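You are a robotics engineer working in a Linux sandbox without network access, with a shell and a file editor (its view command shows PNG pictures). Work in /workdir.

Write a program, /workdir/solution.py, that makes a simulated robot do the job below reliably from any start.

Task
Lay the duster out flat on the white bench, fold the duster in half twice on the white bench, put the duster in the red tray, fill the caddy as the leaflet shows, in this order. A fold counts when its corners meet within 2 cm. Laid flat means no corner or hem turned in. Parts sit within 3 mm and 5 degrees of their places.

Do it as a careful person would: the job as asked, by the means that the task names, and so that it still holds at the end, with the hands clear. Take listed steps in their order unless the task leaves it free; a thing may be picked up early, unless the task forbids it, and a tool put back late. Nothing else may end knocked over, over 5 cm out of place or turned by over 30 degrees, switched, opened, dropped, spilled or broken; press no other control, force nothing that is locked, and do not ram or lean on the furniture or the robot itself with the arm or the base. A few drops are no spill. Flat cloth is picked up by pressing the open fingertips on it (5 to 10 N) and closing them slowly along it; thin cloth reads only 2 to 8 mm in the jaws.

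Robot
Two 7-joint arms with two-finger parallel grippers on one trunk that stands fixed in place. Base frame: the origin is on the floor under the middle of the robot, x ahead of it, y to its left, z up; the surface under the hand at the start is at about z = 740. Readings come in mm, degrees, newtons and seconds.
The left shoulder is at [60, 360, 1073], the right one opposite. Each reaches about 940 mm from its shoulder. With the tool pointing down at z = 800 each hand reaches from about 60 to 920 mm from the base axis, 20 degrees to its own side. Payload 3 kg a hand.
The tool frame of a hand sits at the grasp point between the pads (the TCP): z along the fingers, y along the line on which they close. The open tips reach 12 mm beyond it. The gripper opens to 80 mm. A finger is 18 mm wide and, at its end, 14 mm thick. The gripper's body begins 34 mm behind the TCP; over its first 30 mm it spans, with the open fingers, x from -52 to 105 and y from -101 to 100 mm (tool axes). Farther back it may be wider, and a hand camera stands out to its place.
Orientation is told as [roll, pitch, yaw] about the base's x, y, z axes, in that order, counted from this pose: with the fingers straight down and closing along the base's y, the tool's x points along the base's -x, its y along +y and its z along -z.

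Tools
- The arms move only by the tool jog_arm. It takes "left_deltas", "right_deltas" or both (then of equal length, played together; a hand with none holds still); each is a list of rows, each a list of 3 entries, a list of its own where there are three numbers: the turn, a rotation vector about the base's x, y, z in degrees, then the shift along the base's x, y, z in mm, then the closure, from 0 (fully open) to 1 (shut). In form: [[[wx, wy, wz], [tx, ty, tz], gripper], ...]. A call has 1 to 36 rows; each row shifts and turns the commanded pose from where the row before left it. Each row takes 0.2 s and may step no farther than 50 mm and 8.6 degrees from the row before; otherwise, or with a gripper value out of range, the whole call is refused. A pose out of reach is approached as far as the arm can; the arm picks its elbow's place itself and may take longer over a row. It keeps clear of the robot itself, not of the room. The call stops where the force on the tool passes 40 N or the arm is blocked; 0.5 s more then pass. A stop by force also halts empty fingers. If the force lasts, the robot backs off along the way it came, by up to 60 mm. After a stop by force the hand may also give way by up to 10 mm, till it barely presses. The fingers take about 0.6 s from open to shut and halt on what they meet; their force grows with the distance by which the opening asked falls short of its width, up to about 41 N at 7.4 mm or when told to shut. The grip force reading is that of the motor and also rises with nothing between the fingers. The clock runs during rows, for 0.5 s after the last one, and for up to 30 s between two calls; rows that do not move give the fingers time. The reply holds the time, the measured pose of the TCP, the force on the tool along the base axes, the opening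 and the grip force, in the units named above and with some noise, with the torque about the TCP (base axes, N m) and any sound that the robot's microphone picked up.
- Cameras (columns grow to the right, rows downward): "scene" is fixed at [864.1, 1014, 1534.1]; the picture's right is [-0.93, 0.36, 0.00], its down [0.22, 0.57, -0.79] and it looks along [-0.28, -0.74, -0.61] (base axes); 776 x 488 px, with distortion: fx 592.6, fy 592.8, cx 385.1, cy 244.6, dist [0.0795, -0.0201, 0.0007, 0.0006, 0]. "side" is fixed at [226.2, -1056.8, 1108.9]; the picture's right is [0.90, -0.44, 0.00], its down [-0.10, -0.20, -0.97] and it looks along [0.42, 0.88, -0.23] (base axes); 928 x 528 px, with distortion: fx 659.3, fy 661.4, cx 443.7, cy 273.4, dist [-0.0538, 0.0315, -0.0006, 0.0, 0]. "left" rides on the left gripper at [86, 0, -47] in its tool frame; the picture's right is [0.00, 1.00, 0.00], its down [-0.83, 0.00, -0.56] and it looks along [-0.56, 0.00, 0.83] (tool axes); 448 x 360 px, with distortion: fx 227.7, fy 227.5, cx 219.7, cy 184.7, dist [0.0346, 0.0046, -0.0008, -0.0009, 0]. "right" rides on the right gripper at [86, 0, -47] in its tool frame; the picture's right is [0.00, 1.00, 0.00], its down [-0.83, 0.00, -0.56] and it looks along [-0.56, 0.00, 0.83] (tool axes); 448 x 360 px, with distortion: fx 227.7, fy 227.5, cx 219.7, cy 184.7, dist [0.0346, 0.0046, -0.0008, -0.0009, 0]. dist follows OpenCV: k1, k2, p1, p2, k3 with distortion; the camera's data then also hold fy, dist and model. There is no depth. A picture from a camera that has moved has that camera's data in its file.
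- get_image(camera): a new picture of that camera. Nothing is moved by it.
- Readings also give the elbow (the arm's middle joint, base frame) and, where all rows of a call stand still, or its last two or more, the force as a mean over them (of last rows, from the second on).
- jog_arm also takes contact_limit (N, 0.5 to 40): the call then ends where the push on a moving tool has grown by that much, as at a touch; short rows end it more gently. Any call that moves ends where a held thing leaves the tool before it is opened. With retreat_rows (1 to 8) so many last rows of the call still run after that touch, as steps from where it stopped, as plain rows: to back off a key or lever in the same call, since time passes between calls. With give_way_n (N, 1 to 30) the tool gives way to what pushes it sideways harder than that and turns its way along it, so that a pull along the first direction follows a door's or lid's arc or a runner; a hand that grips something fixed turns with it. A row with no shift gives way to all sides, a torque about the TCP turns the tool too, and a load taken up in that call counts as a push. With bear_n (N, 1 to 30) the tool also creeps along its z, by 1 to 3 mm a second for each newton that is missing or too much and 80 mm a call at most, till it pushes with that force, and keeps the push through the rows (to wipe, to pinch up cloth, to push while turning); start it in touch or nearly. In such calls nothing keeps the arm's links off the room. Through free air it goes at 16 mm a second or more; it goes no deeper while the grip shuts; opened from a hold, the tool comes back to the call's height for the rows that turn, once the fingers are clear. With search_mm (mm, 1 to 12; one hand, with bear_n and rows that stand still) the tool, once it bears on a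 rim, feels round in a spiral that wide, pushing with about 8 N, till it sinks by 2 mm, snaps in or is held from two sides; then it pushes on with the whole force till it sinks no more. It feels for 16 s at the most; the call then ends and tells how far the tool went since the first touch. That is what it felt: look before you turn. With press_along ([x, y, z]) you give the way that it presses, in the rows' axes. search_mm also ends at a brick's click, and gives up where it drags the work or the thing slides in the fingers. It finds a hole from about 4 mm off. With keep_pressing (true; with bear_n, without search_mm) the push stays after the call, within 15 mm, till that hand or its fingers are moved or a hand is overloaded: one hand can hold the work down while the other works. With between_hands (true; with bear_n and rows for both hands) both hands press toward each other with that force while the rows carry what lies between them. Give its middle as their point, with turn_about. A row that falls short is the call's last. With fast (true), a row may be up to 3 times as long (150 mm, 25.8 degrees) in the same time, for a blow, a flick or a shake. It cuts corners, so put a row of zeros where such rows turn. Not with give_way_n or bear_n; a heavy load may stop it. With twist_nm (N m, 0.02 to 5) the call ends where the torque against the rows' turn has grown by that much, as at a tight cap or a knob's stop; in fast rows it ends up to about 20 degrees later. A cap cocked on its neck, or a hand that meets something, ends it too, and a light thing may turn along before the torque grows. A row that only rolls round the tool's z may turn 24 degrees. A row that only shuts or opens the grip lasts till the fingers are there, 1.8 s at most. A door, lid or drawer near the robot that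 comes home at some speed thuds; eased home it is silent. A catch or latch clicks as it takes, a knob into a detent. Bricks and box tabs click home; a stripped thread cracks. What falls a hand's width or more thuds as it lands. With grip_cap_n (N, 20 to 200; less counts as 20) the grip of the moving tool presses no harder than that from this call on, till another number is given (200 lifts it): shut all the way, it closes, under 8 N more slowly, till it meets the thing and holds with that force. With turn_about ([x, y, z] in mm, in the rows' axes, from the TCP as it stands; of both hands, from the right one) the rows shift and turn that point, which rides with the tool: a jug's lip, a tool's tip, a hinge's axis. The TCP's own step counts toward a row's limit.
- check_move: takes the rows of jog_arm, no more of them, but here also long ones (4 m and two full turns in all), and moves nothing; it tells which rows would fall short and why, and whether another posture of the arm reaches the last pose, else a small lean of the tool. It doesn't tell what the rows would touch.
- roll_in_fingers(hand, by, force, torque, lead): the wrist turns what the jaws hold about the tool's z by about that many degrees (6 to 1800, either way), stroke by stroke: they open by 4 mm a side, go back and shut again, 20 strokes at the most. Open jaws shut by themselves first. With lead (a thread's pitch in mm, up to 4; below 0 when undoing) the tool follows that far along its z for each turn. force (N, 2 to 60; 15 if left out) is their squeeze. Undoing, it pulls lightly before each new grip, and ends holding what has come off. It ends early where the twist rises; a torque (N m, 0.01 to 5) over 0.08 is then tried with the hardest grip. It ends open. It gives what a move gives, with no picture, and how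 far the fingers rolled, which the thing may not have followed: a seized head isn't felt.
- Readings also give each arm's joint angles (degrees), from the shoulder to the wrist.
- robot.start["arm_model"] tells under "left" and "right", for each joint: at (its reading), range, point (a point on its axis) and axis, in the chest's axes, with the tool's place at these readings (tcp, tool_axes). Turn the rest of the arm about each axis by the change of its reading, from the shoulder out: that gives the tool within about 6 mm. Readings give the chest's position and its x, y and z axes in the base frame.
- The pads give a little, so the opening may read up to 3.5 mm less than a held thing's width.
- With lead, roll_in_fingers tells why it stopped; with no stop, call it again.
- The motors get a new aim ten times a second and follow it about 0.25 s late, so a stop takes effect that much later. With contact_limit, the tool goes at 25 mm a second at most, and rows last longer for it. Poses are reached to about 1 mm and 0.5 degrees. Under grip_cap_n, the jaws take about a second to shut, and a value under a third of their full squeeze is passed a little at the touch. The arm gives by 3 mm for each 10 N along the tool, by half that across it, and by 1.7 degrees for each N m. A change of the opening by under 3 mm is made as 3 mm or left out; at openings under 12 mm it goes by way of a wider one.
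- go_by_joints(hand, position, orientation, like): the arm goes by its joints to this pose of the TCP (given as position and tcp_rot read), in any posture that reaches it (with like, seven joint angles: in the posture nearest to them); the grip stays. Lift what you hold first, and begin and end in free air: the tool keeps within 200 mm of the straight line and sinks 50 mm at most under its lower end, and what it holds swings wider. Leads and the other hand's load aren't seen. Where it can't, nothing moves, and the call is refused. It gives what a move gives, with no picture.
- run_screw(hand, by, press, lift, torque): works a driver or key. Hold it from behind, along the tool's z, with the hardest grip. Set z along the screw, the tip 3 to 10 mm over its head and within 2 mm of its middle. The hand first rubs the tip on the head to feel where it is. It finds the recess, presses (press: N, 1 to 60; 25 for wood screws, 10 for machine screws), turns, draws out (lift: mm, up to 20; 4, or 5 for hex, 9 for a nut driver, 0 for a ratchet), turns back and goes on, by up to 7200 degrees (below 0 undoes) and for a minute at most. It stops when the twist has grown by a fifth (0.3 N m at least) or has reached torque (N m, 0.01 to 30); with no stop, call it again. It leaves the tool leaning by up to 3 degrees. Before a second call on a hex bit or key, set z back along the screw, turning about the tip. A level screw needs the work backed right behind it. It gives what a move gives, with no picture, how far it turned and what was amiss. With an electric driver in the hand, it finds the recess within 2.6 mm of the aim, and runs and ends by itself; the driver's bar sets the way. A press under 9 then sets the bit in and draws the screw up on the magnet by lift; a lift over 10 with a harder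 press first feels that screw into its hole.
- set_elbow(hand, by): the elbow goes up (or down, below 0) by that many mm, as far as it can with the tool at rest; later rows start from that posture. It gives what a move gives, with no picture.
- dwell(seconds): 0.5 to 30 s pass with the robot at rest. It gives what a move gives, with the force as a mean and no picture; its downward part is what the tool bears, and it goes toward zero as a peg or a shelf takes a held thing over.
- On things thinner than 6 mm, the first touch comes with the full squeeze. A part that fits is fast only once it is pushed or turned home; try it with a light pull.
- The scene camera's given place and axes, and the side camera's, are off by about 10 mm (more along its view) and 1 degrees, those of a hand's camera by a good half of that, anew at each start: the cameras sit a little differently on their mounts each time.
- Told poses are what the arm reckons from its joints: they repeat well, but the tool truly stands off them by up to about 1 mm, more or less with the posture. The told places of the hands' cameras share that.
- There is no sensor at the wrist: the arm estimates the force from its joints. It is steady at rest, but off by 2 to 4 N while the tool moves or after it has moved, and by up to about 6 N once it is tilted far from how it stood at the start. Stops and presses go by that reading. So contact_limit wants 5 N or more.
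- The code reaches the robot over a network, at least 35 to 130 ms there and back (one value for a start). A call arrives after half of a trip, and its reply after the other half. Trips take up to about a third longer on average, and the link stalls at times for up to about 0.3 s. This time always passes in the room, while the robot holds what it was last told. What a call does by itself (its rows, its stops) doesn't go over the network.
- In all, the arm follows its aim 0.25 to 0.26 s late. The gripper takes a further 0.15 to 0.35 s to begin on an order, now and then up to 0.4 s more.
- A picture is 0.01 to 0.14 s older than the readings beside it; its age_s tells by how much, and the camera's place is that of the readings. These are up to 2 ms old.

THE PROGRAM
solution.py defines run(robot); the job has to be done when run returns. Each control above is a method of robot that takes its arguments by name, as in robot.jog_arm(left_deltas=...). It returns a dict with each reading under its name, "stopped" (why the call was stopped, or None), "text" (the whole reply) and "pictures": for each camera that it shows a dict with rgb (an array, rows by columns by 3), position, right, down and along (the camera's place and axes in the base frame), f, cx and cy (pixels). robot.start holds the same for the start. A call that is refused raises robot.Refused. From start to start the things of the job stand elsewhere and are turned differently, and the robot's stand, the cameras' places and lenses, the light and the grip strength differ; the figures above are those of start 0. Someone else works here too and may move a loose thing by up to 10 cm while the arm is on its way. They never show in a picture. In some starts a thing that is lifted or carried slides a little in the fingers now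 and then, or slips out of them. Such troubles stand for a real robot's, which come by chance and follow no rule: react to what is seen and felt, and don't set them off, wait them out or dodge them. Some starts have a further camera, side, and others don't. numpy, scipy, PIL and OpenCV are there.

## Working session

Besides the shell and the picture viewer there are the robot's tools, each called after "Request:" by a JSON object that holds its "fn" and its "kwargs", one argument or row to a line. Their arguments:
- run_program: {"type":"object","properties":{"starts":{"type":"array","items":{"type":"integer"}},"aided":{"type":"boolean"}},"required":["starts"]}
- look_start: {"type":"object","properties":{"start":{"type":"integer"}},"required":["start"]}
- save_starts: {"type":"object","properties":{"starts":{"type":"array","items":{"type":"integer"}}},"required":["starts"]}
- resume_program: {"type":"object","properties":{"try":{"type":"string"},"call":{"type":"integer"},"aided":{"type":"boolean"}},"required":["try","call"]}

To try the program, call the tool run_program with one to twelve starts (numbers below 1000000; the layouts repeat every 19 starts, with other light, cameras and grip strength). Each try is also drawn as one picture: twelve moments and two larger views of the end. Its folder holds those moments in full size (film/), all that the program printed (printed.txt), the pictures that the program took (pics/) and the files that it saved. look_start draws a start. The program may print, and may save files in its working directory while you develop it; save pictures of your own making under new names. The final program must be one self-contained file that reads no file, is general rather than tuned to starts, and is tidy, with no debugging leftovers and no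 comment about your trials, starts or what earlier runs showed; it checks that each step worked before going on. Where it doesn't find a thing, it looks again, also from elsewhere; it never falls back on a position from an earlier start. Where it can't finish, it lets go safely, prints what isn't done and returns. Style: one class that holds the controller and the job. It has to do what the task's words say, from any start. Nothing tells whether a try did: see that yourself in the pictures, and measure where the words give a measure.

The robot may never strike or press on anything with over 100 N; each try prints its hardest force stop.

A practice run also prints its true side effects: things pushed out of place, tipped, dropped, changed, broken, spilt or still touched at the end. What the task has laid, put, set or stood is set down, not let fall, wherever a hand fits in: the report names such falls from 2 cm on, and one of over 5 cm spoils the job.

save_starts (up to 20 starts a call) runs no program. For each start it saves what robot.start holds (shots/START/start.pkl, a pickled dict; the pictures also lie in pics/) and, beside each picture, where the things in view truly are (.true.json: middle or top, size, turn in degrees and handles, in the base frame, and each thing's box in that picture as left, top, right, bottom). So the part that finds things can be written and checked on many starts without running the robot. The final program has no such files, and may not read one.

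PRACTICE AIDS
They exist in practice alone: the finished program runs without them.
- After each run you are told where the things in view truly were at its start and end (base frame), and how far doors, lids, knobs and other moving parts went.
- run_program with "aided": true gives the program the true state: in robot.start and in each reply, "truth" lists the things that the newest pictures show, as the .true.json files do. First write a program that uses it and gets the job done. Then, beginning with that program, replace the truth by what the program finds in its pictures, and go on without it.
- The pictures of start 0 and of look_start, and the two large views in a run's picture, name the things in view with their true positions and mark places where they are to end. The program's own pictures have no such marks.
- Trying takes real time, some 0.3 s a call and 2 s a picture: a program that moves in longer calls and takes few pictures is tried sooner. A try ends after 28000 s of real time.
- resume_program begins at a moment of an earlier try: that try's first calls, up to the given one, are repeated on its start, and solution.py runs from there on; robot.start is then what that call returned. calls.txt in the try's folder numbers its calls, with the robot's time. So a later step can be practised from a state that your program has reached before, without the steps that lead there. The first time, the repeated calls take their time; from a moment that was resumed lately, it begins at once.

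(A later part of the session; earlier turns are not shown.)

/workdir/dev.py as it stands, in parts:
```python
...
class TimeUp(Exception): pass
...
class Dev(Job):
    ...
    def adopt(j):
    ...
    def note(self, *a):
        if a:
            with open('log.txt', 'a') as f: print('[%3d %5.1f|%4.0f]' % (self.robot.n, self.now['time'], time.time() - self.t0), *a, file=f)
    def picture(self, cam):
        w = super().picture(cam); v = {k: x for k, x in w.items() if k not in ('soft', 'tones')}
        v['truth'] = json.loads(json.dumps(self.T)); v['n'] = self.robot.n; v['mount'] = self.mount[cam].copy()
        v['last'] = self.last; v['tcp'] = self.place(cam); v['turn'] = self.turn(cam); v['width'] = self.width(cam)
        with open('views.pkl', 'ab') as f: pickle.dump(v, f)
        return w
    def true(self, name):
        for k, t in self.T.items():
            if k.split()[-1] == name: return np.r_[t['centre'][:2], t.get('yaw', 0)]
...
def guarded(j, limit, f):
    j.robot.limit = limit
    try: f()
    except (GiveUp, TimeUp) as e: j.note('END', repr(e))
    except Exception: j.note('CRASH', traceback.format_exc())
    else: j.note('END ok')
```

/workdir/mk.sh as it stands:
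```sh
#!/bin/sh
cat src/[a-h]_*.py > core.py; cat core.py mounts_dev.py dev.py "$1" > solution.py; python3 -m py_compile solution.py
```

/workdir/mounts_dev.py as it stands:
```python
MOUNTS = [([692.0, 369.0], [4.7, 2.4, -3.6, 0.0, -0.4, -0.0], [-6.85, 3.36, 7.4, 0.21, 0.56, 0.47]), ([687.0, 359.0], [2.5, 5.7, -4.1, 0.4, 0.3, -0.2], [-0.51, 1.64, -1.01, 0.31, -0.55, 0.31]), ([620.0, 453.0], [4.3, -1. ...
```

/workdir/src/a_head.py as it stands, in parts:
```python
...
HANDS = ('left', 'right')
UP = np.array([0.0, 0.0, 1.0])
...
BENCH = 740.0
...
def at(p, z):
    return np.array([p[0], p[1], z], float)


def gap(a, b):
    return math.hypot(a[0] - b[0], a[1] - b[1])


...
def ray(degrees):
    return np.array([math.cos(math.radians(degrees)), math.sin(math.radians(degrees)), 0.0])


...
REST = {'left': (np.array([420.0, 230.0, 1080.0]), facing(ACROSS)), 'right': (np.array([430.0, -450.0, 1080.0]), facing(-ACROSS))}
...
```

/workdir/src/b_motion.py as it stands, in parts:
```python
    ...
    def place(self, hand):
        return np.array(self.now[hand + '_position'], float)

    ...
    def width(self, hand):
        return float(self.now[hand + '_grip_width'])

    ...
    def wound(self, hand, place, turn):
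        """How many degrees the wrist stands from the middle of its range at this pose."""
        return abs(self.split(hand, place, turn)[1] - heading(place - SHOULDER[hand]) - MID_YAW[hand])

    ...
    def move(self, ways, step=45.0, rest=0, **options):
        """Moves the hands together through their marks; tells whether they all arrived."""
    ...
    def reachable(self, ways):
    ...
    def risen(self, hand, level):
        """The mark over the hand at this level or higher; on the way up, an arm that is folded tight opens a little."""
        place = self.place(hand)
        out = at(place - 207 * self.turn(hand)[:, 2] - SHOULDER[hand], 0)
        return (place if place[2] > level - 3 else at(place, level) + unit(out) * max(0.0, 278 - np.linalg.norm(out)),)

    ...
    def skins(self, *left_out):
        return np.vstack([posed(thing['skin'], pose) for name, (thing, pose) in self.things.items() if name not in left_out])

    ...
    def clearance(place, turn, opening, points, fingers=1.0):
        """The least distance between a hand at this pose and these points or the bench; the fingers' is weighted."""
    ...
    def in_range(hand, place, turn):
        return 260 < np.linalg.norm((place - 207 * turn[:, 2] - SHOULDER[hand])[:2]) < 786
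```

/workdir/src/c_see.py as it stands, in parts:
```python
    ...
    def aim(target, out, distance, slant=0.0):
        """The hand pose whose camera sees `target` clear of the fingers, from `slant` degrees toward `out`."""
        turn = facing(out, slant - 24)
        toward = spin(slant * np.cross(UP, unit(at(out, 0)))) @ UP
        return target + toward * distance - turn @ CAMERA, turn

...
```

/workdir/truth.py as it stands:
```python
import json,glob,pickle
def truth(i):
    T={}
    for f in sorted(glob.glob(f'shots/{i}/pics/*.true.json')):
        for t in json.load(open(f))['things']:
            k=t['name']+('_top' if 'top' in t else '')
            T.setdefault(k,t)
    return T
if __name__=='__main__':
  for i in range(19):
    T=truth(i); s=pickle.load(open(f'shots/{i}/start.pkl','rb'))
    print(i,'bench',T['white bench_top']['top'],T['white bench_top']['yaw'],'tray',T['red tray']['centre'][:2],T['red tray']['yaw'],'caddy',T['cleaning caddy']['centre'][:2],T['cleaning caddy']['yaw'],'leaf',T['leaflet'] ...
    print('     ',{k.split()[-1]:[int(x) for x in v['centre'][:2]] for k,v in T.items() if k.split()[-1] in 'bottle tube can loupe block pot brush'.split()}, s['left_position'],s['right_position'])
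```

```bash
cd /workdir; cat src/g_caddy.py; cat dev.py; cat e25.py; cat t18.py
```

```text
    # ---------------------------------------------------------------- filling the caddy

    def pocket(self, name):
        caddy = self.things['caddy'][1]
        return np.r_[posed(at(POCKETS[name], 0), caddy)[:2], caddy[2]]

    def see_parts(self, loose, heap=None):
        """Looks over the caddy and the parts afresh; returns those that aren't in their pockets."""
        views = [self.look(left=station)[0] for station in self.part_stations()]
        caddy = self.hunt_caddy(views)
        views += [self.look(left=station)[0] for station in self.caddy_stations(caddy)]
        self.fit_caddy(views, caddy)
        seated = {name: self.likeness(views[-3:], SEATED[name]['marks'], self.pocket(name)[None])[0] for name in PARTS}
        self.note('seated', {n: (n not in loose, round(float(s), 2)) for n, s in seated.items()})
        loose = [name for name in PARTS if seated[name] < (0.42 if name in loose and self.misses[name] else 1 if name in loose else 0.12)]
        for name in set(PARTS) - set(loose):
            self.things[name] = SEATED[name], self.pocket(name)
        self.find_parts(views, loose, heap)
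        return loose

    def room(self, place, turn, opening, points):
        """The worth of a pose of the left hand: its clearance, less a little for a wound wrist."""
        if not self.in_range('left', place, turn):
            return -10.0
        return min(self.clearance(place, turn, opening, points, 3), 14) - max(0, self.wound('left', place, turn) - 80) / 12

    def free_spot(self, name):
        """The roomiest place for a part on the bench, well to the left of where the duster is worked on."""
        spots = np.array([(self.near_edge + x, y, 0) for x in range(70, 281, 30) for y in np.arange(self.zone[1] + 320, self.right_edge + BENCH_WIDTH - 70, 30)])
        spots = spots[[330 < gap(spot, SHOULDER['left']) < 680 for spot in spots]]
        room = cKDTree(self.skins(name)[:, :2]).query(spots[:, :2])[0]
        return spots[np.argmax(np.minimum(room, 130) - np.linalg.norm(spots[:, :2] - self.things[name][1][:2], axis=1) / 50)]

    def grips(self, name, goal):
        """Ways to take a part and set it down at `goal`, the roomiest first: the hand's side at each, and its lean."""
        part, pose = self.things[name]
        points, height = self.skins(name), BENCH + part['hold']
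        takes = range(0, 360, 15) if part['round'] else pose[2] + np.array([90, 270])
        puts = range(0, 360, 15) if part['round'] else goal[2] + np.array([90, 270])
        found = []
        for lean in (0, 10, -10, 20, -20, 28, -28):
            taking = {a: self.room(at(pose, height), facing(ray(a), lean), part['neck'] + 22, points) for a in takes}
            putting = {a: self.room(at(goal, height + FLOOR), facing(ray(a), lean), part['neck'] + 9, points) for a in puts}
            found += [(min(taking[a], putting[b]) + (taking[a] + putting[b]) / 8 - abs(lean) / 10 - abs(wrap(a - b)) / 120, a, b, lean)
                      for a in takes for b in puts if min(taking[a], putting[b]) > 1]
        return sorted(found, reverse=True)

    def fallen_grips(self, name):
        """Ways to lift a fallen part and stand it on a free spot or, failing that, to lay it there turned to suit the hand."""
        part, pose = self.things[name]
        points, head = self.skins(name), spin(pose[2] * UP) @ part['turn'] @ UP
        opening = np.ptp(posed(part['hull'], pose) @ np.cross(UP, head)) + 22
        spot, found = self.free_spot(name), []
        for reach, lean, side in product((part['height'] - 14, part['height'] * 0.6), (50, 40, 20, 0, -20, -40), (1, -1)):
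            place = posed(part['origin'], pose) + head * reach
            place, turn = at(place, max(place[2], BENCH + 17)), facing(head * side, lean * side)
            taking, stands = self.room(place, turn, opening, points), lean >= 40
            for bearing in range(0, 360, 30) if stands else [225 - heading(head)]:
                put = at(spot, BENCH + reach) if stands else at(spot, place[2])
                put_turn = spin(bearing * UP) @ spin(90 * stands * np.cross(head, UP)) @ turn
                least = min(taking, self.room(put, put_turn, opening, points)) if taking > 1 else 0
                if least > 1:
                    found.append((min(least, 8) + 6 * stands + reach / 40 - abs(wrap(bearing)) / 100, place, turn, put, put_turn, opening))
        return sorted(found, key=lambda grip: -grip[0])

    def stand_up(self, grips):
        """Lifts a fallen part by the first of these grips that the arm can make, and sets it down again."""
        for _, place, turn, put, put_turn, opening in grips[:12] + grips[12::6]:
            down = [(at(place, 960), turn, 1 - opening / 80), (place + 40 * UP,)]
            over = [(at(place, 960),), (at(put, 960), put_turn), (put + 18 * UP,)]
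            if self.reachable({'left': down + [(place,)] + over}):
                break
        else:
            return
        self.note('stand_up', place.round(), turn[:, 2].round(2), put.round(), put_turn[:, 2].round(2))
        if self.move({'left': [self.risen('left', 960)] + down}) and self.move({'left': (place,)}, 6, contact_limit=8):
            self.jaws({'left': 0})
            self.note('gripped', self.width('left'))
            if self.holds('left') and not self.move({'left': over}, 25) and self.holds('left'):
                self.move({'left': [self.risen('left', 960), down[0][:2], (place + 18 * UP,)]}, 25)
            if self.holds('left'):
                self.shift({'left': -32 * UP}, step=3, contact_limit=6)
        self.jaws({'left': opening})
        self.move({'left': self.risen('left', 960)}, 20)
        self.move({'left': REST['left']})

    def headroom(self, name, start, end):
        """How high a part's foot has to be to pass over what stands between two places."""
        points = self.skins(name, 'leaflet')
        path = np.linspace(start[:2], end[:2], 40)
        near = cKDTree(path).query(points[:, :2])[0] < PARTS[name]['girth'] / 2 + 22
        return points[near, 2].max(initial=BENCH) + 18

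    def take(self, name, side, lean):
        """Looks at a part from just over it and grips it; tells whether that worked."""
        part, pose = self.things[name]
        height, opening = BENCH + part['hold'], part['neck'] + 22
        self.move({'left': [self.risen('left', 900), (at(pose, 910), facing(ray(side), lean), 0.0)]})
        self.move({'left': (at(pose, max(height + 62, 885)),)}, rest=1)
        views = [self.picture('left')]
        rough, score = self.search(views, part, pose - 12, pose + 12, 3)
        fine, agreement = self.settle(views, part, pose if gap(rough, pose) < 5 else rough, (8, 5, 3))
        self.note('take', name, side, lean, round(score, 2), (fine - pose).round(1), agreement.round(2), self.probe(name, fine))
        if score < 0.12:
            return False
        side += 0 if part['round'] else wrap(fine[2] - pose[2], 180)
        self.things[name] = part, fine
        if not (self.move({'left': (at(fine, height + 30), facing(ray(side), lean), 1 - opening / 80)}, 20) and
                self.move({'left': (at(fine, height),)}, 6, contact_limit=8)):
            return False
        self.jaws({'left': 0})
        self.note('gripped', self.width('left'), self.now['left_wrist_force'])
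        return abs(self.width('left') - part['neck']) < 6

    def seat(self, name, side, lean):
        """Lowers the held part into its pocket, feeling for the opening if it meets the rim; tells whether it went in."""
        floor = BENCH + PARTS[name]['hold'] + FLOOR
        depth = RIM - FLOOR
        if not self.move({'left': (at(self.pocket(name), floor + depth + 6), facing(ray(side), lean))}, 12, contact_limit=8, rest=2) and not self.holds('left'):
            return False
        bias = float(np.clip(self.now['left_wrist_force'][2], -5, 5))
        if not self.move({'left': (at(self.pocket(name), floor + depth - 10),)}, 2.5, contact_limit=5) and self.holds('left'):
            self.jog({'left': [[[0, 0, 0], [0, 0, 0], 1.0]] * 3}, bear_n=9 + bias, search_mm=5, press_along=[0, 0, -1])
            self.note('searched', (self.place('left') - at(self.pocket(name), floor)).round(1), self.now['text'][:200])
        if self.holds('left') and self.place('left')[2] < floor + depth - 6:
            self.move({'left': (at(self.place('left'), floor - 4),)}, 3, contact_limit=6)
        self.note('seat', name, (self.place('left') - at(self.pocket(name), floor)).round(1), self.now['left_wrist_force'], self.width('left'))
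        return self.holds('left') and self.place('left')[2] < floor + 13

    def release(self, name):
        self.jaws({'left': PARTS[name]['neck'] + 9})
        self.move({'left': [(self.place('left') + 25 * UP,), self.risen('left', 900)]}, 20)

    def next_part(self, loose):
        """The part to take next, with its grips: the first of the leaflet's present row that leaves the hand room."""
        choices = []
        for name in loose:
            grips = [] if name not in self.things else self.grips(name, self.pocket(name)) if self.things[name][0]['upright'] else self.fallen_grips(name)
            if grips:
                choices.append((min(grips[0][0], 9) - 20 * (POCKETS[name][1] < 0) - 3 * self.misses[name], name, grips))
                if choices[-1][0] in (9, -11):
                    break
        return max(choices, key=lambda choice: choice[0], default=(0, None, []))[1:]

    def fetch(self, name, grips, goal):
        """Takes a part by the first of these grips that the arm can make and holds it over `goal`; returns that grip, or None."""
        pose, hold = self.things[name][1], PARTS[name]['hold']
        level = max(self.headroom(name, pose, goal) + hold, BENCH + hold + RIM + 30, 885)
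        for _, take, put, lean in grips[:60:5]:
            if self.reachable({'left': [(at(pose, 910), facing(ray(take), lean)), (at(pose, BENCH + hold),), (at(pose, level),),
                                        (at(goal, level), facing(ray(put), lean)), (at(goal, BENCH + hold),)]}):
                break
        else:
            return None
        if not self.take(name, take, lean):
            self.jaws({'left': min(80, max(self.width('left'), PARTS[name]['neck'] + 22))})
            self.move({'left': self.risen('left', 900)}, 20)
            return None
        if self.move({'left': [self.risen('left', level), (at(goal, level), facing(ray(put), lean))]}, 30, rest=1):
            return take, put, lean
        self.stand(name, self.things[name][1], take, lean)
        return None

    def stand(self, name, spot, side, lean):
        """Sets the held part down on the bench and lets it go."""
        hold = PARTS[name]['hold']
        if self.holds('left'):
            level = max(self.headroom(name, self.place('left'), spot) + hold, BENCH + hold + RIM + 30)
            self.move({'left': [self.risen('left', level), (at(spot, level), facing(ray(side), lean)), (at(spot, BENCH + hold + 16),)]}, 30)
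            self.move({'left': (at(spot, BENCH + hold - 3),)}, 3, contact_limit=6)
        self.release(name)

    def set_aside(self, name):
        """Moves a part to a free spot; tells whether that worked."""
        spot = self.free_spot(name)
        grip = self.fetch(name, self.grips(name, spot), spot)
        self.note('ASIDE', name, spot.round(), grip)
        if grip is None:
            return False
        self.stand(name, spot, *grip[1:])
        self.things[name] = UPRIGHT[name], spot
        return True

    def clear_zone(self, heap):
        """Sets aside the parts that stand where the duster and the hands need room."""
        for _ in range(10):
            edges = {name: posed(thing['skin'], pose)[:, 1].min() for name, (thing, pose) in self.things.items() if name in PARTS}
            close = sorted((name for name in edges if edges[name] < self.zone[1] + 280), key=lambda name: edges[name] + 100 * self.misses[name])
            if not close:
                return
            if not self.things[close[0]][0]['upright']:
                self.stand_up(self.fallen_grips(close[0]))
            elif self.set_aside(close[0]):
                continue
            self.misses[close[0]] += 1
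            self.see_parts(list(PARTS), heap)

    def put_in(self, name, grips):
        """Moves one part from the bench into its pocket; tells whether that worked."""
        grip = self.fetch(name, grips, self.pocket(name))
        if grip is None:
            return False
        (take, put, lean), caddy = grip, self.things['caddy'][1]
        fine, agreement = self.settle([self.picture('left')], CADDY, caddy, (6, 3, 2))
        self.note('caddy', put, (fine - caddy).round(1), agreement.round(2), self.probe('caddy', fine), self.probe('pocket', name, fine))
        if agreement[0] > 0.4:
            self.things['caddy'] = CADDY, fine
            if self.seat(name, put + fine[2] - caddy[2], lean):
                self.release(name)
                self.things[name] = SEATED[name], self.pocket(name)
                return True
        self.stand(name, self.things[name][1], take, lean)
        return False

    def fill_caddy(self):
        """Sets the parts in their pockets in the leaflet's order, looking everything over after a mishap and at the end."""
        self.move({'right': [self.risen('right', 950), REST['right']]})
        loose, fresh = list(PARTS), False
        while True:
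            self.unwind('left')
            if not (fresh and loose):
                loose = self.see_parts(loose)
            if not loose:
                return
            hopeful = [name for name in loose if self.misses[name] < 7]
            if not hopeful:
                raise GiveUp('not in the caddy: ' + ', '.join(loose))
            name, grips = self.next_part(hopeful)
            upright = name is not None and self.things[name][0]['upright']
            fresh = upright and self.put_in(name, grips)
            if name is not None and not upright:
                self.stand_up(grips)
            self.note('PUT', name, upright, fresh, grips[0][0] if grips else None)
            for tried in [name] if name else hopeful:
                self.misses[tried] += 0.5 if fresh else 1 if name else 2
            if fresh:
                loose.remove(name)


import time, pickle, json, traceback
class TimeUp(Exception): pass
class Spy:
    def __init__(s, robot): s.r = robot; s.start = robot.start; s.Refused = robot.Refused; s.truth = {}; s.n = 0; s.take(robot.start); s.t0 = time.time(); s.limit = 1e9
    def take(s, rep):
        for t in rep.get('truth', []) or []: s.truth[t['name'] + ('_top' if 'top' in t else '')] = t
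        return rep
    def __getattr__(s, k):
        def f(**kw):
            if time.time() - s.t0 > s.limit: raise TimeUp()
            s.n += 1
            return s.take(getattr(s.r, k)(**kw))
        return f
class Dev(Job):
    short, tilt, spare, deeper, harder, thick, twist, sidestep, stretch, shear_limit = (25, 25), 15.0, 2.0, 7, 4, 3.0, 0.0, 0.0, 0.3, 8
    arc = ((0.12, 55), (0.32, 102), (0.5, 116), (0.68, 102), (0.86, 58), (0.97, 26), (1, 14))
    leans, undo = ((10, 6, 0, 20), (6, 10, 0, 20)), (34, False)
    stow_route, crease_limit, dent_limit = ((260, 830), (120, 830), (35, 798), (0, 774)), (9999, 250, 400), (13, 5.6, 8)
    def variant(j): return ''
    def adopt(j):
        j.robot.get_image(camera='scene'); T = j.T
        B = T['white bench_top']['top']; j.near_edge, j.right_edge = B[0] - 340, B[1] - 590
        j.things['tray'] = TRAY, np.array([min(j.near_edge + 557, 955), j.right_edge + 147, 0]); j.things['caddy'] = CADDY, j.true('caddy')
        j.tray_home = np.array([B[0] - 150, B[1] - 325, 0])
        for k in PARTS:
            if j.true(k) is not None: j.things[k] = UPRIGHT[k], j.true(k)
        key = min(MOUNTS, key=lambda m: gap(m[0], j.true('caddy')))
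        j.mount = {h: np.array(m) for h, m in zip(HANDS, key[1:])}
        j.parking = j.things['tray'][1].copy()
        j.zone = np.array([min(max(j.near_edge + 185, 520), min(j.near_edge + 557, 955) - 318), np.clip(j.skins('tray')[:, 1].min() - 285, j.right_edge + 330, -220), 0])
    last = None
    def laid(self, kind, ends): pass
    def __init__(self, robot):
        self.t0 = time.time(); self.shots = []
        super().__init__(Spy(robot)); self.T = self.robot.truth
        self.rng = np.random.default_rng(int(self.place('left').sum() * 10 + self.place('right').sum() * 7))
    def note(self, *a):
        if a:
            with open('log.txt', 'a') as f: print('[%3d %5.1f|%4.0f]' % (self.robot.n, self.now['time'], time.time() - self.t0), *a, file=f)
    def picture(self, cam):
        w = super().picture(cam); v = {k: x for k, x in w.items() if k not in ('soft', 'tones')}
        v['truth'] = json.loads(json.dumps(self.T)); v['n'] = self.robot.n; v['mount'] = self.mount[cam].copy()
        v['last'] = self.last; v['tcp'] = self.place(cam); v['turn'] = self.turn(cam); v['width'] = self.width(cam)
        with open('views.pkl', 'ab') as f: pickle.dump(v, f)
        return w
    def true(self, name):
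        for k, t in self.T.items():
            if k.split()[-1] == name: return np.r_[t['centre'][:2], t.get('yaw', 0)]
    def probe(self, a=None, b=None, c=None):
        if not self.T: return ''
        if isinstance(a, str) and a == 'pocket': return 'pocket err %s' % (posed(at(POCKETS[b], 0), c) - posed(at(POCKETS[b], 0), self.true('caddy')))[:2].round(1)
        if isinstance(a, str):
            if self.true(a) is None: return ''
            e = b - self.true(a); e[2] = wrap(e[2], 90 if a == 'tray' else 180); return 'err %s' % e.round(1)
        c = np.array(self.T['duster']['own_corners'], float)
        if a is None: return 'spread %.0f %s' % (max(np.linalg.norm(p - q) for p in c for q in c), (c - c.mean(0)).round().astype(int).tolist())
        k = np.argsort(c @ a); c = c[k]
        return [((p - q if p[2] > q[2] else q - p) @ np.column_stack([np.cross(a, UP), a, UP])).round().tolist() for p, q in (c[:2], c[2:])]
    def see_duster(self, *a, **k):
        o = super().see_duster(*a, **k); d = self.T.get('duster')
        if d: self.note('TRUE', np.array(d['own_corners'], int).tolist(), 'top', d['top_z'], 'open', d['lies_open'])
        self.vary()
        return o
    def vary(self): pass
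    def survey(self):
        heap = super().survey()
        if self.T:
            B = self.T['white bench_top']['top']
            self.note('SURVEY edges', round(self.near_edge - B[0] + 340), round(self.right_edge - B[1] + 590), {k: (p - self.true(k))[:2].round(1).tolist() for k, (_, p) in self.things.items() if k != 'leaflet' and self.true(k) is not None})
        return heap
def guarded(j, limit, f):
    j.robot.limit = limit
    try: f()
    except (GiveUp, TimeUp) as e: j.note('END', repr(e))
    except Exception: j.note('CRASH', traceback.format_exc())
    else: j.note('END ok')

ARCS = {'hinge': Dev.arc, 'low': ((0.1, 40), (0.3, 64), (0.6, 64), (0.86, 42), (0.97, 22), (1, 14)),
        'over': Dev.arc[:-1] + ((1.05, 14), (1, 14))}
class Exp(Dev):
    kind = 'hinge'
    def corners_now(j):
        return np.array(j.T['duster']['own_corners'], float)
    def error(j, folds):
        c = j.corners_now()[:, :2]; d = np.linalg.norm(c[:, None] - c, axis=2)
        return d.max() if folds == 2 else (d + 999 * np.eye(4)).min(1).max()
    def variant(j): return '%s side %.1f' % (j.kind, j.sidestep)
    def open_up(j, outline):
        r = j.rng
        j.shear_limit, j.sidestep = [(7, 0.0), (99, 0.5)][int(r.random() < 0.35)]
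        j.stretch = float(r.choice([0.3, 0.5]))
        j.undo = [(34, False), (10, True)][r.integers(2)]
        high = int(r.choice([812, 830, 855])); j.stow_route = ((260, high), (120, high), (35, 798), (0, 774))
        j.leans = ((int(r.choice([4, 10])), 10, 6, 0, 20), (6, 10, 0, 20))
        return super().open_up(outline)
    def fold(j, box, folds):
        j.kind = 'hinge' if folds else str(j.rng.choice(['hinge', 'low', 'over'])); j.arc = ARCS[j.kind]
        return super().fold(box, folds)
    def laid(j, kind, start):
        if kind in ('pinched', 'placed'):
            j.last = kind
            for h in HANDS: j.picture(h)
            j.last = None
            j.note('STAGE', kind, j.corners_now().astype(int).tolist(), [j.place(h).round().astype(int).tolist() for h in HANDS], [j.width(h) for h in HANDS])
        if kind == 'staged':
            for out, slant, dist in ((135, 40, 170), (135, 60, 140)):
                pose = j.aim(at(start + 70 * (ACROSS - AHEAD), BENCH + 10), ray(out), dist, slant)
                way = {'left': [j.risen('left', 900), (at(pose[0], 900), pose[1], 0.0), (pose[0],)]}
                j.move({'right': [j.risen('right', 950), REST['right']]})
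                ok = j.reachable(way); j.note('view', ok, round(j.clearance(*pose, 80, j.skins())))
                if ok and j.clearance(*pose, 80, j.skins()) > 10:
                    j.move(way, rest=1); j.last = 'slant'; j.picture('left'); j.last = None
    def neat(j, outline, box, folds, level=0.0):
        seen = super().neat(outline, box, folds, level)
        if not folds: return seen
        e = j.error(folds); j.note('VERDICT', folds, level, seen, 'true %.0f' % e, 'fumbles', j.fumbles)
        return e < (13.5, 34)[folds - 1] + 8 * (j.now['time'] > 560)
def run(robot):
    j = Exp(robot)
    guarded(j, 3900, j.work)
import pickle, sys, numpy as np, traceback, os
exec(open('solution.py').read())
from truth import truth
class Fake:
    Refused = ValueError
    def __init__(s, st): s.start = dict(st); s.now = dict(st); s.now['stopped']=None; s.now['text']=''; s.w = 4.5
    def check_move(s, **k): return {'text': 'ok'}
    def get_image(s, **k): return {}
    def jog_arm(s, **k):
        n = dict(s.now)
        for h in HANDS:
            for w, t, g in k.get(h + '_deltas', []):
                assert np.linalg.norm(t) <= 50.01 and np.linalg.norm(w) <= 8.61 and 0 <= g <= 1, (w, t, g)
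                n[h+'_position'] = (np.array(n[h+'_position']) + t).tolist()
                R = spin(w) @ Rotation.from_euler('xyz', n[h+'_tcp_rot'], degrees=True).as_matrix()
                n[h+'_tcp_rot'] = Rotation.from_matrix(R).as_euler('xyz', degrees=True).tolist()
                n[h+'_grip_width'] = max(s.w, 80 * (1 - g))
        s.now = n; return n
def rect(c, w, h, sh=0): return evenly(np.array([[c[0]+w/2, c[1]-h/2+sh], [c[0]+w/2, c[1]+h/2+sh], [c[0]-w/2, c[1]+h/2-sh], [c[0]-w/2, c[1]-h/2-sh]]), 2.0)
for i in range(19):
    F = Fake(pickle.load(open('shots/%d/start.pkl' % i, 'rb'))); j = Exp(F); logs = []
    j.note = lambda *a: logs.append(a) if a else None
    j.T.update(truth(i)); B = j.T['white bench_top']['top']; j.near_edge, j.right_edge = B[0] - 340, B[1] - 590
    j.things['tray'] = TRAY, np.array([B[0] - 150, B[1] - 325, 0]); j.things['caddy'] = CADDY, j.true('caddy')
    for k in PARTS:
        if j.true(k) is not None: j.things[k] = UPRIGHT[k], j.true(k)
    j.picture = lambda h: None; j.creases = lambda *a: 0; j.error = lambda f: 5
    def take(name, side, lean): F.w = PARTS[name]['neck']; j.jaws({'left': 0}); return True
    j.take = take; j.see_parts = lambda *a: logs.append(('LOOK',))
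    def slide(g): j.things['tray'] = TRAY, np.array(g, float)
    j.slide_tray = slide
    j.plan_bench(); j.clear_zone(None); F.w = 4.5; slide(j.parking); z = j.zone
    spot = np.array([z[0] + 160, j.parking[1], 0]); start = spot + (150 + SIDE / 4) * (ACROSS - AHEAD)
    seq = [rect(z, 333, 333, 6), rect(z, 333, 333), rect(z - 83 * AHEAD, 166, 333), rect(z - 83 * AHEAD, 166, 333), rect(z + 83 * ACROSS, 333, 166)] + [rect(z + (-83, 83, 0), 166, 166)] * 2 + [rect(start, 166, 166), rect(spot, 166, 166)]
    j.see_duster = lambda *a: seq.pop(0)
    try:
        ok = j.stow(j.fold_duster(z)); slide(j.parking); F.w = 2.0; j.open_up(rect(z - 83 * AHEAD, 166, 333))
    except Exception: traceback.print_exc(); ok = None
    print(i, z.round(), ok, [(a[1], a[2][:2].tolist()) for a in logs if a[0] == 'ASIDE'], [(a[0], a[1], a[7], a[8]) if a[0] == 'FOLDING' else a[:4] if a[0] == 'DO' and i < 2 else a[0] for a in logs if a[0] in ('DO', 'FOLDING', 'square_up', 'draw_out', 'LOOK')])
```

```bash
cd /workdir; python3 - <<'E'
s=open('dev.py').read()
a=s.index("    short, tilt, spare"); b=s.index("    def adopt(j):")
s=s[:a]+"    scoop, dips, sweep = 0.0, (0.0, 5.0), 66\n"+s[b:]
s=s.replace("""        if isinstance(a, str):
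            if self.true(a)""","""        if isinstance(a, str) and a == 'hem':
            q = np.array(self.T['duster']['own_corners'], float); q = q[np.argsort(np.linalg.norm((q - b)[:, :2], axis=1))[:2]]
            return 'eff %s' % [((at(b, 0) - at(p, 0)) @ np.column_stack([np.cross(UP, c), c])).round(1).tolist() for p in q if gap(p, b) < 70]
        if isinstance(a, str):
            if self.true(a)""")
open('dev.py','w').write(s)
E
cat > e26.py <<'E'

class Exp(Dev):
    def corners_now(j):
        return np.array(j.T['duster']['own_corners'], float)
    def error(j, folds):
        c = j.corners_now()[:, :2]; d = np.linalg.norm(c[:, None] - c, axis=2)
        return d.max() if folds == 2 else (d + 999 * np.eye(4)).min(1).max()
    def open_up(j, outline):
        j.scoop = float(j.rng.choice([0, 2]))
        return super().open_up(outline)
    def fold(j, folds, *plan):
        j.dips = float(j.rng.choice([0, 2])), float(j.rng.choice([3, 5]))
        return super().fold(folds, *plan)
    def laid(j, kind, start):
        if kind in ('pinched', 'placed'):
            j.last = kind
            j.picture('right')
            j.last = None
            j.note('STAGE', kind, j.corners_now().astype(int).tolist(), [j.place(h).round().astype(int).tolist() for h in HANDS], [j.width(h) for h in HANDS])
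    def slanted(j, corner, outs, tag):
        for out in outs:
            for hand in ('right', 'left'):
                pose = j.aim(at(corner, BENCH + 8), ray(out), 170, 40)
                way = {hand: [j.risen(hand, 900), (at(pose[0], 900), pose[1], 0.0), (pose[0],)]}
                if j.in_range(hand, *pose) and j.wound(hand, *pose) < 150 and j.clearance(*pose, 80, j.skins()) > 10 and j.reachable(way):
                    if hand == 'left': j.move({'right': [j.risen('right', 950), REST['right']]}, fast=True)
                    j.move(way, rest=1, fast=True); j.last = tag; j.picture(hand); j.last = None
                    j.note('slanted', tag, hand, out)
                    if hand == 'left': j.move({'left': [j.risen('left', 950), REST['left']]}, fast=True)
                    return
        j.note('slanted none', tag)
    def neat(j, outline, box, folds, level=0.0):
        seen = super().neat(outline, box, folds, level)
        if not folds: return seen
        e = j.error(folds); j.note('VERDICT', folds, level, seen, 'true %.0f' % e, 'fumbles', j.fumbles, j.corners_now().astype(int).tolist())
        if seen and folds == 2 and not level:
            j.slanted(box[np.argmax(box @ j.open_side)], (135, 180), 'slant2')
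        if seen and folds == 1:
            for corner in box[np.argsort(box @ j.open_side)[-2:]]:
                j.slanted(corner, (180,), 'slant1')
        return seen
def run(robot):
    j = Exp(robot)
    guarded(j, 4500, j.work)
E
./mk.sh e26.py; python3 - <<'E'
s=open('/workdir/t18.py').read()
s=s.replace("assert np.linalg.norm(t) <= 50.01 and np.linalg.norm(w) <= 8.61 and","f = 3 if k.get('fast') else 1; s.rows += 1 / len([1 for x in HANDS if x + '_deltas' in k])\n                assert np.linalg.norm(t) <= 50.01 * f and np.linalg.norm(w) <= 8.61 * f and")
s=s.replace("s.w = 4.5\n","s.w = 4.5; s.rows = 0; s.calls = 0\n",1).replace("        n = dict(s.now)\n","        n = dict(s.now); s.calls += 1\n")
s=s.replace("j.error = lambda f: 5","j.error = lambda f: 5; j.hem_offset = lambda *a: 1.0; j.corner_near = lambda h, p, *a: p; j.see_tray = lambda *a: (j.things['tray'][1], None)")
s=s.replace("(a[0], a[1], a[7], a[8]) if a[0] == 'FOLDING'","(a[0], a[1], a[3], a[5], a[6]) if a[0] == 'FOLDING'")
s=s.replace("'square_up', 'draw_out', 'LOOK')])","'square_up', 'draw_out', 'LOOK', 'NOFOLD', 'slanted none', 'SHORT')], round(F.rows), F.calls)")
open('/workdir/t18.py','w').write(s)
E
python3 t18.py 2>&1 | tail -40
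```

```text
0 [ 520. -210.    0.] True [] ['square_up', ('FOLDING', 0, 4.5, 50, 'lean 10'), ('FOLDING', 1, 11.0, 50, 'lean 6'), ('DO', 'hem', 77, [([354.0, -44.0], 13, 7), ([354.0, -376.0], 13, 7)])] 588 90
1 [ 543. -228.    0.] True [] ['square_up', ('FOLDING', 0, 4.5, 50, 'lean 6'), 'slanted none', ('FOLDING', 1, 11.0, 50, 'lean 6'), ('DO', 'hem', 77, [([377.0, -61.0], 13, 7), ([377.0, -394.0], 13, 7)])] 566 87
2 [ 520. -266.    0.] True [] ['square_up', ('FOLDING', 0, 4.5, 50, 'lean 10'), 'slanted none', ('FOLDING', 1, 11.0, 50, 'lean 6'), 'DO'] 561 87
3 [ 543. -260.    0.] True [('loupe', [428.0, 60.0])] ['square_up', ('FOLDING', 0, 4.5, 50, 'lean 10'), 'slanted none', ('FOLDING', 1, 11.0, 50, 'lean 6'), 'DO'] 594 93
4 [ 520. -210.    0.] True [] ['square_up', ('FOLDING', 0, 4.5, 50, 'lean 10'), ('FOLDING', 1, 11.0, 50, 'lean 6'), 'DO'] 588 90
5 [ 593. -174.    0.] True [('loupe', [688.0, 446.0])] ['square_up', ('FOLDING', 0, 4.5, 50, 'lean 6'), ('FOLDING', 1, 11.0, 50, 'lean 6'), 'DO'] 611 94
6 [ 543. -220.    0.] True [] ['square_up', ('FOLDING', 0, 4.5, 50, 'lean 10'), 'slanted none', ('FOLDING', 1, 11.0, 50, 'lean 6'), 'DO'] 562 87
7 [ 520. -241.    0.] True [] ['square_up', ('FOLDING', 0, 4.5, 50, 'lean 10'), 'slanted none', ('FOLDING', 1, 11.0, 50, 'lean 6'), 'DO'] 564 87
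8 [ 593. -174.    0.] True [('tube', [478.0, 146.0])] ['square_up', ('FOLDING', 0, 4.5, 50, 'lean 10'), ('FOLDING', 1, 11.0, 50, 'lean 6'), 'DO'] 595 94
9 [ 489. -254.    0.] True [] ['square_up', ('FOLDING', 0, 11.5, 36, 'lean 10'), 'slanted none', ('FOLDING', 1, 11.0, 50, 'lean 6'), 'DO'] 562 87
10 [ 593. -174.    0.] True [('bottle', [658.0, 446.0]), ('brush', [538.0, 206.0]), ('pot', [598.0, 146.0])] ['square_up', ('FOLDING', 0, 4.5, 50, 'lean 6'), ('FOLDING', 1, 11.0, 50, 'lean 6'), 'DO'] 668 106
11 [ 543. -238.    0.] True [] ['square_up', ('FOLDING', 0, 4.5, 50, 'lean 10'), 'slanted none', ('FOLDING', 1, 11.0, 50, 'lean 6'), 'DO'] 555 87
12 [ 543. -210.    0.] True [] ['square_up', ('FOLDING', 0, 4.5, 50, 'lean 10'), ('FOLDING', 1, 11.0, 50, 'lean 6'), 'DO'] 589 90
13 [ 543. -224.    0.] True [] ['square_up', ('FOLDING', 0, 4.5, 50, 'lean 10'), 'slanted none', ('FOLDING', 1, 11.0, 50, 'lean 6'), 'DO'] 556 87
14 [ 543. -210.    0.] True [] ['square_up', ('FOLDING', 0, 4.5, 50, 'lean 10'), ('FOLDING', 1, 11.0, 50, 'lean 6'), 'DO'] 589 90
15 [ 543. -220.    0.] True [] ['square_up', ('FOLDING', 0, 4.5, 50, 'lean 10'), 'slanted none', ('FOLDING', 1, 11.0, 50, 'lean 6'), 'DO'] 567 87
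16 [ 543. -220.    0.] True [] ['square_up', ('FOLDING', 0, 4.5, 50, 'lean 10'), 'slanted none', ('FOLDING', 1, 11.0, 50, 'lean 6'), 'DO'] 562 87
17 [ 489. -301.    0.] True [] ['square_up', ('FOLDING', 0, 11.5, 36, 'lean 10'), 'slanted none', ('FOLDING', 1, 11.0, 50, 'lean 6'), 'DO'] 557 87
18 [ 593. -174.    0.] True [('pot', [478.0, 446.0])] ['square_up', ('FOLDING', 0, 4.5, 50, 'lean 10'), ('FOLDING', 1, 11.0, 50, 'lean 6'), 'DO'] 608 94
```

```bash
cd /workdir; python3 - <<'E'
s=open('e26.py').read()
s=s.replace("""def run(robot):""","""    bad = rough = 0
    def hem_offset(j, hand, point, inward):
        o = super().hem_offset(hand, point, inward)
        j.bad = j.bad + 1 if abs(o) > 12 else 0
        if j.bad > 5 and j.now['time'] < 500: raise TimeUp('hem')
        return o
    def move(j, ways, step=45.0, rest=0, **options):
        ok = super().move(ways, step, rest, **options)
        if 'fast' in options:
            j.rough = j.rough + 1 if not ok else max(0, j.rough - 0.25)
            if j.rough > 3 and j.now['time'] < 300: raise TimeUp('fast')
        return ok
def run(robot):""")
open('e26.py','w').write(s)
E
./mk.sh e26.py; python3 t18.py 2>&1 | tail -2; rm -rf src_ctx14; cp -r src src_ctx14
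```

```text
17 [ 489. -301.    0.] True [] ['square_up', ('FOLDING', 0, 11.5, 36, 'lean 10'), 'slanted none', ('FOLDING', 1, 11.0, 50, 'lean 6'), 'DO'] 557 87
18 [ 593. -174.    0.] True [('pot', [478.0, 446.0])] ['square_up', ('FOLDING', 0, 4.5, 50, 'lean 10'), ('FOLDING', 1, 11.0, 50, 'lean 6'), 'DO'] 608 94
```

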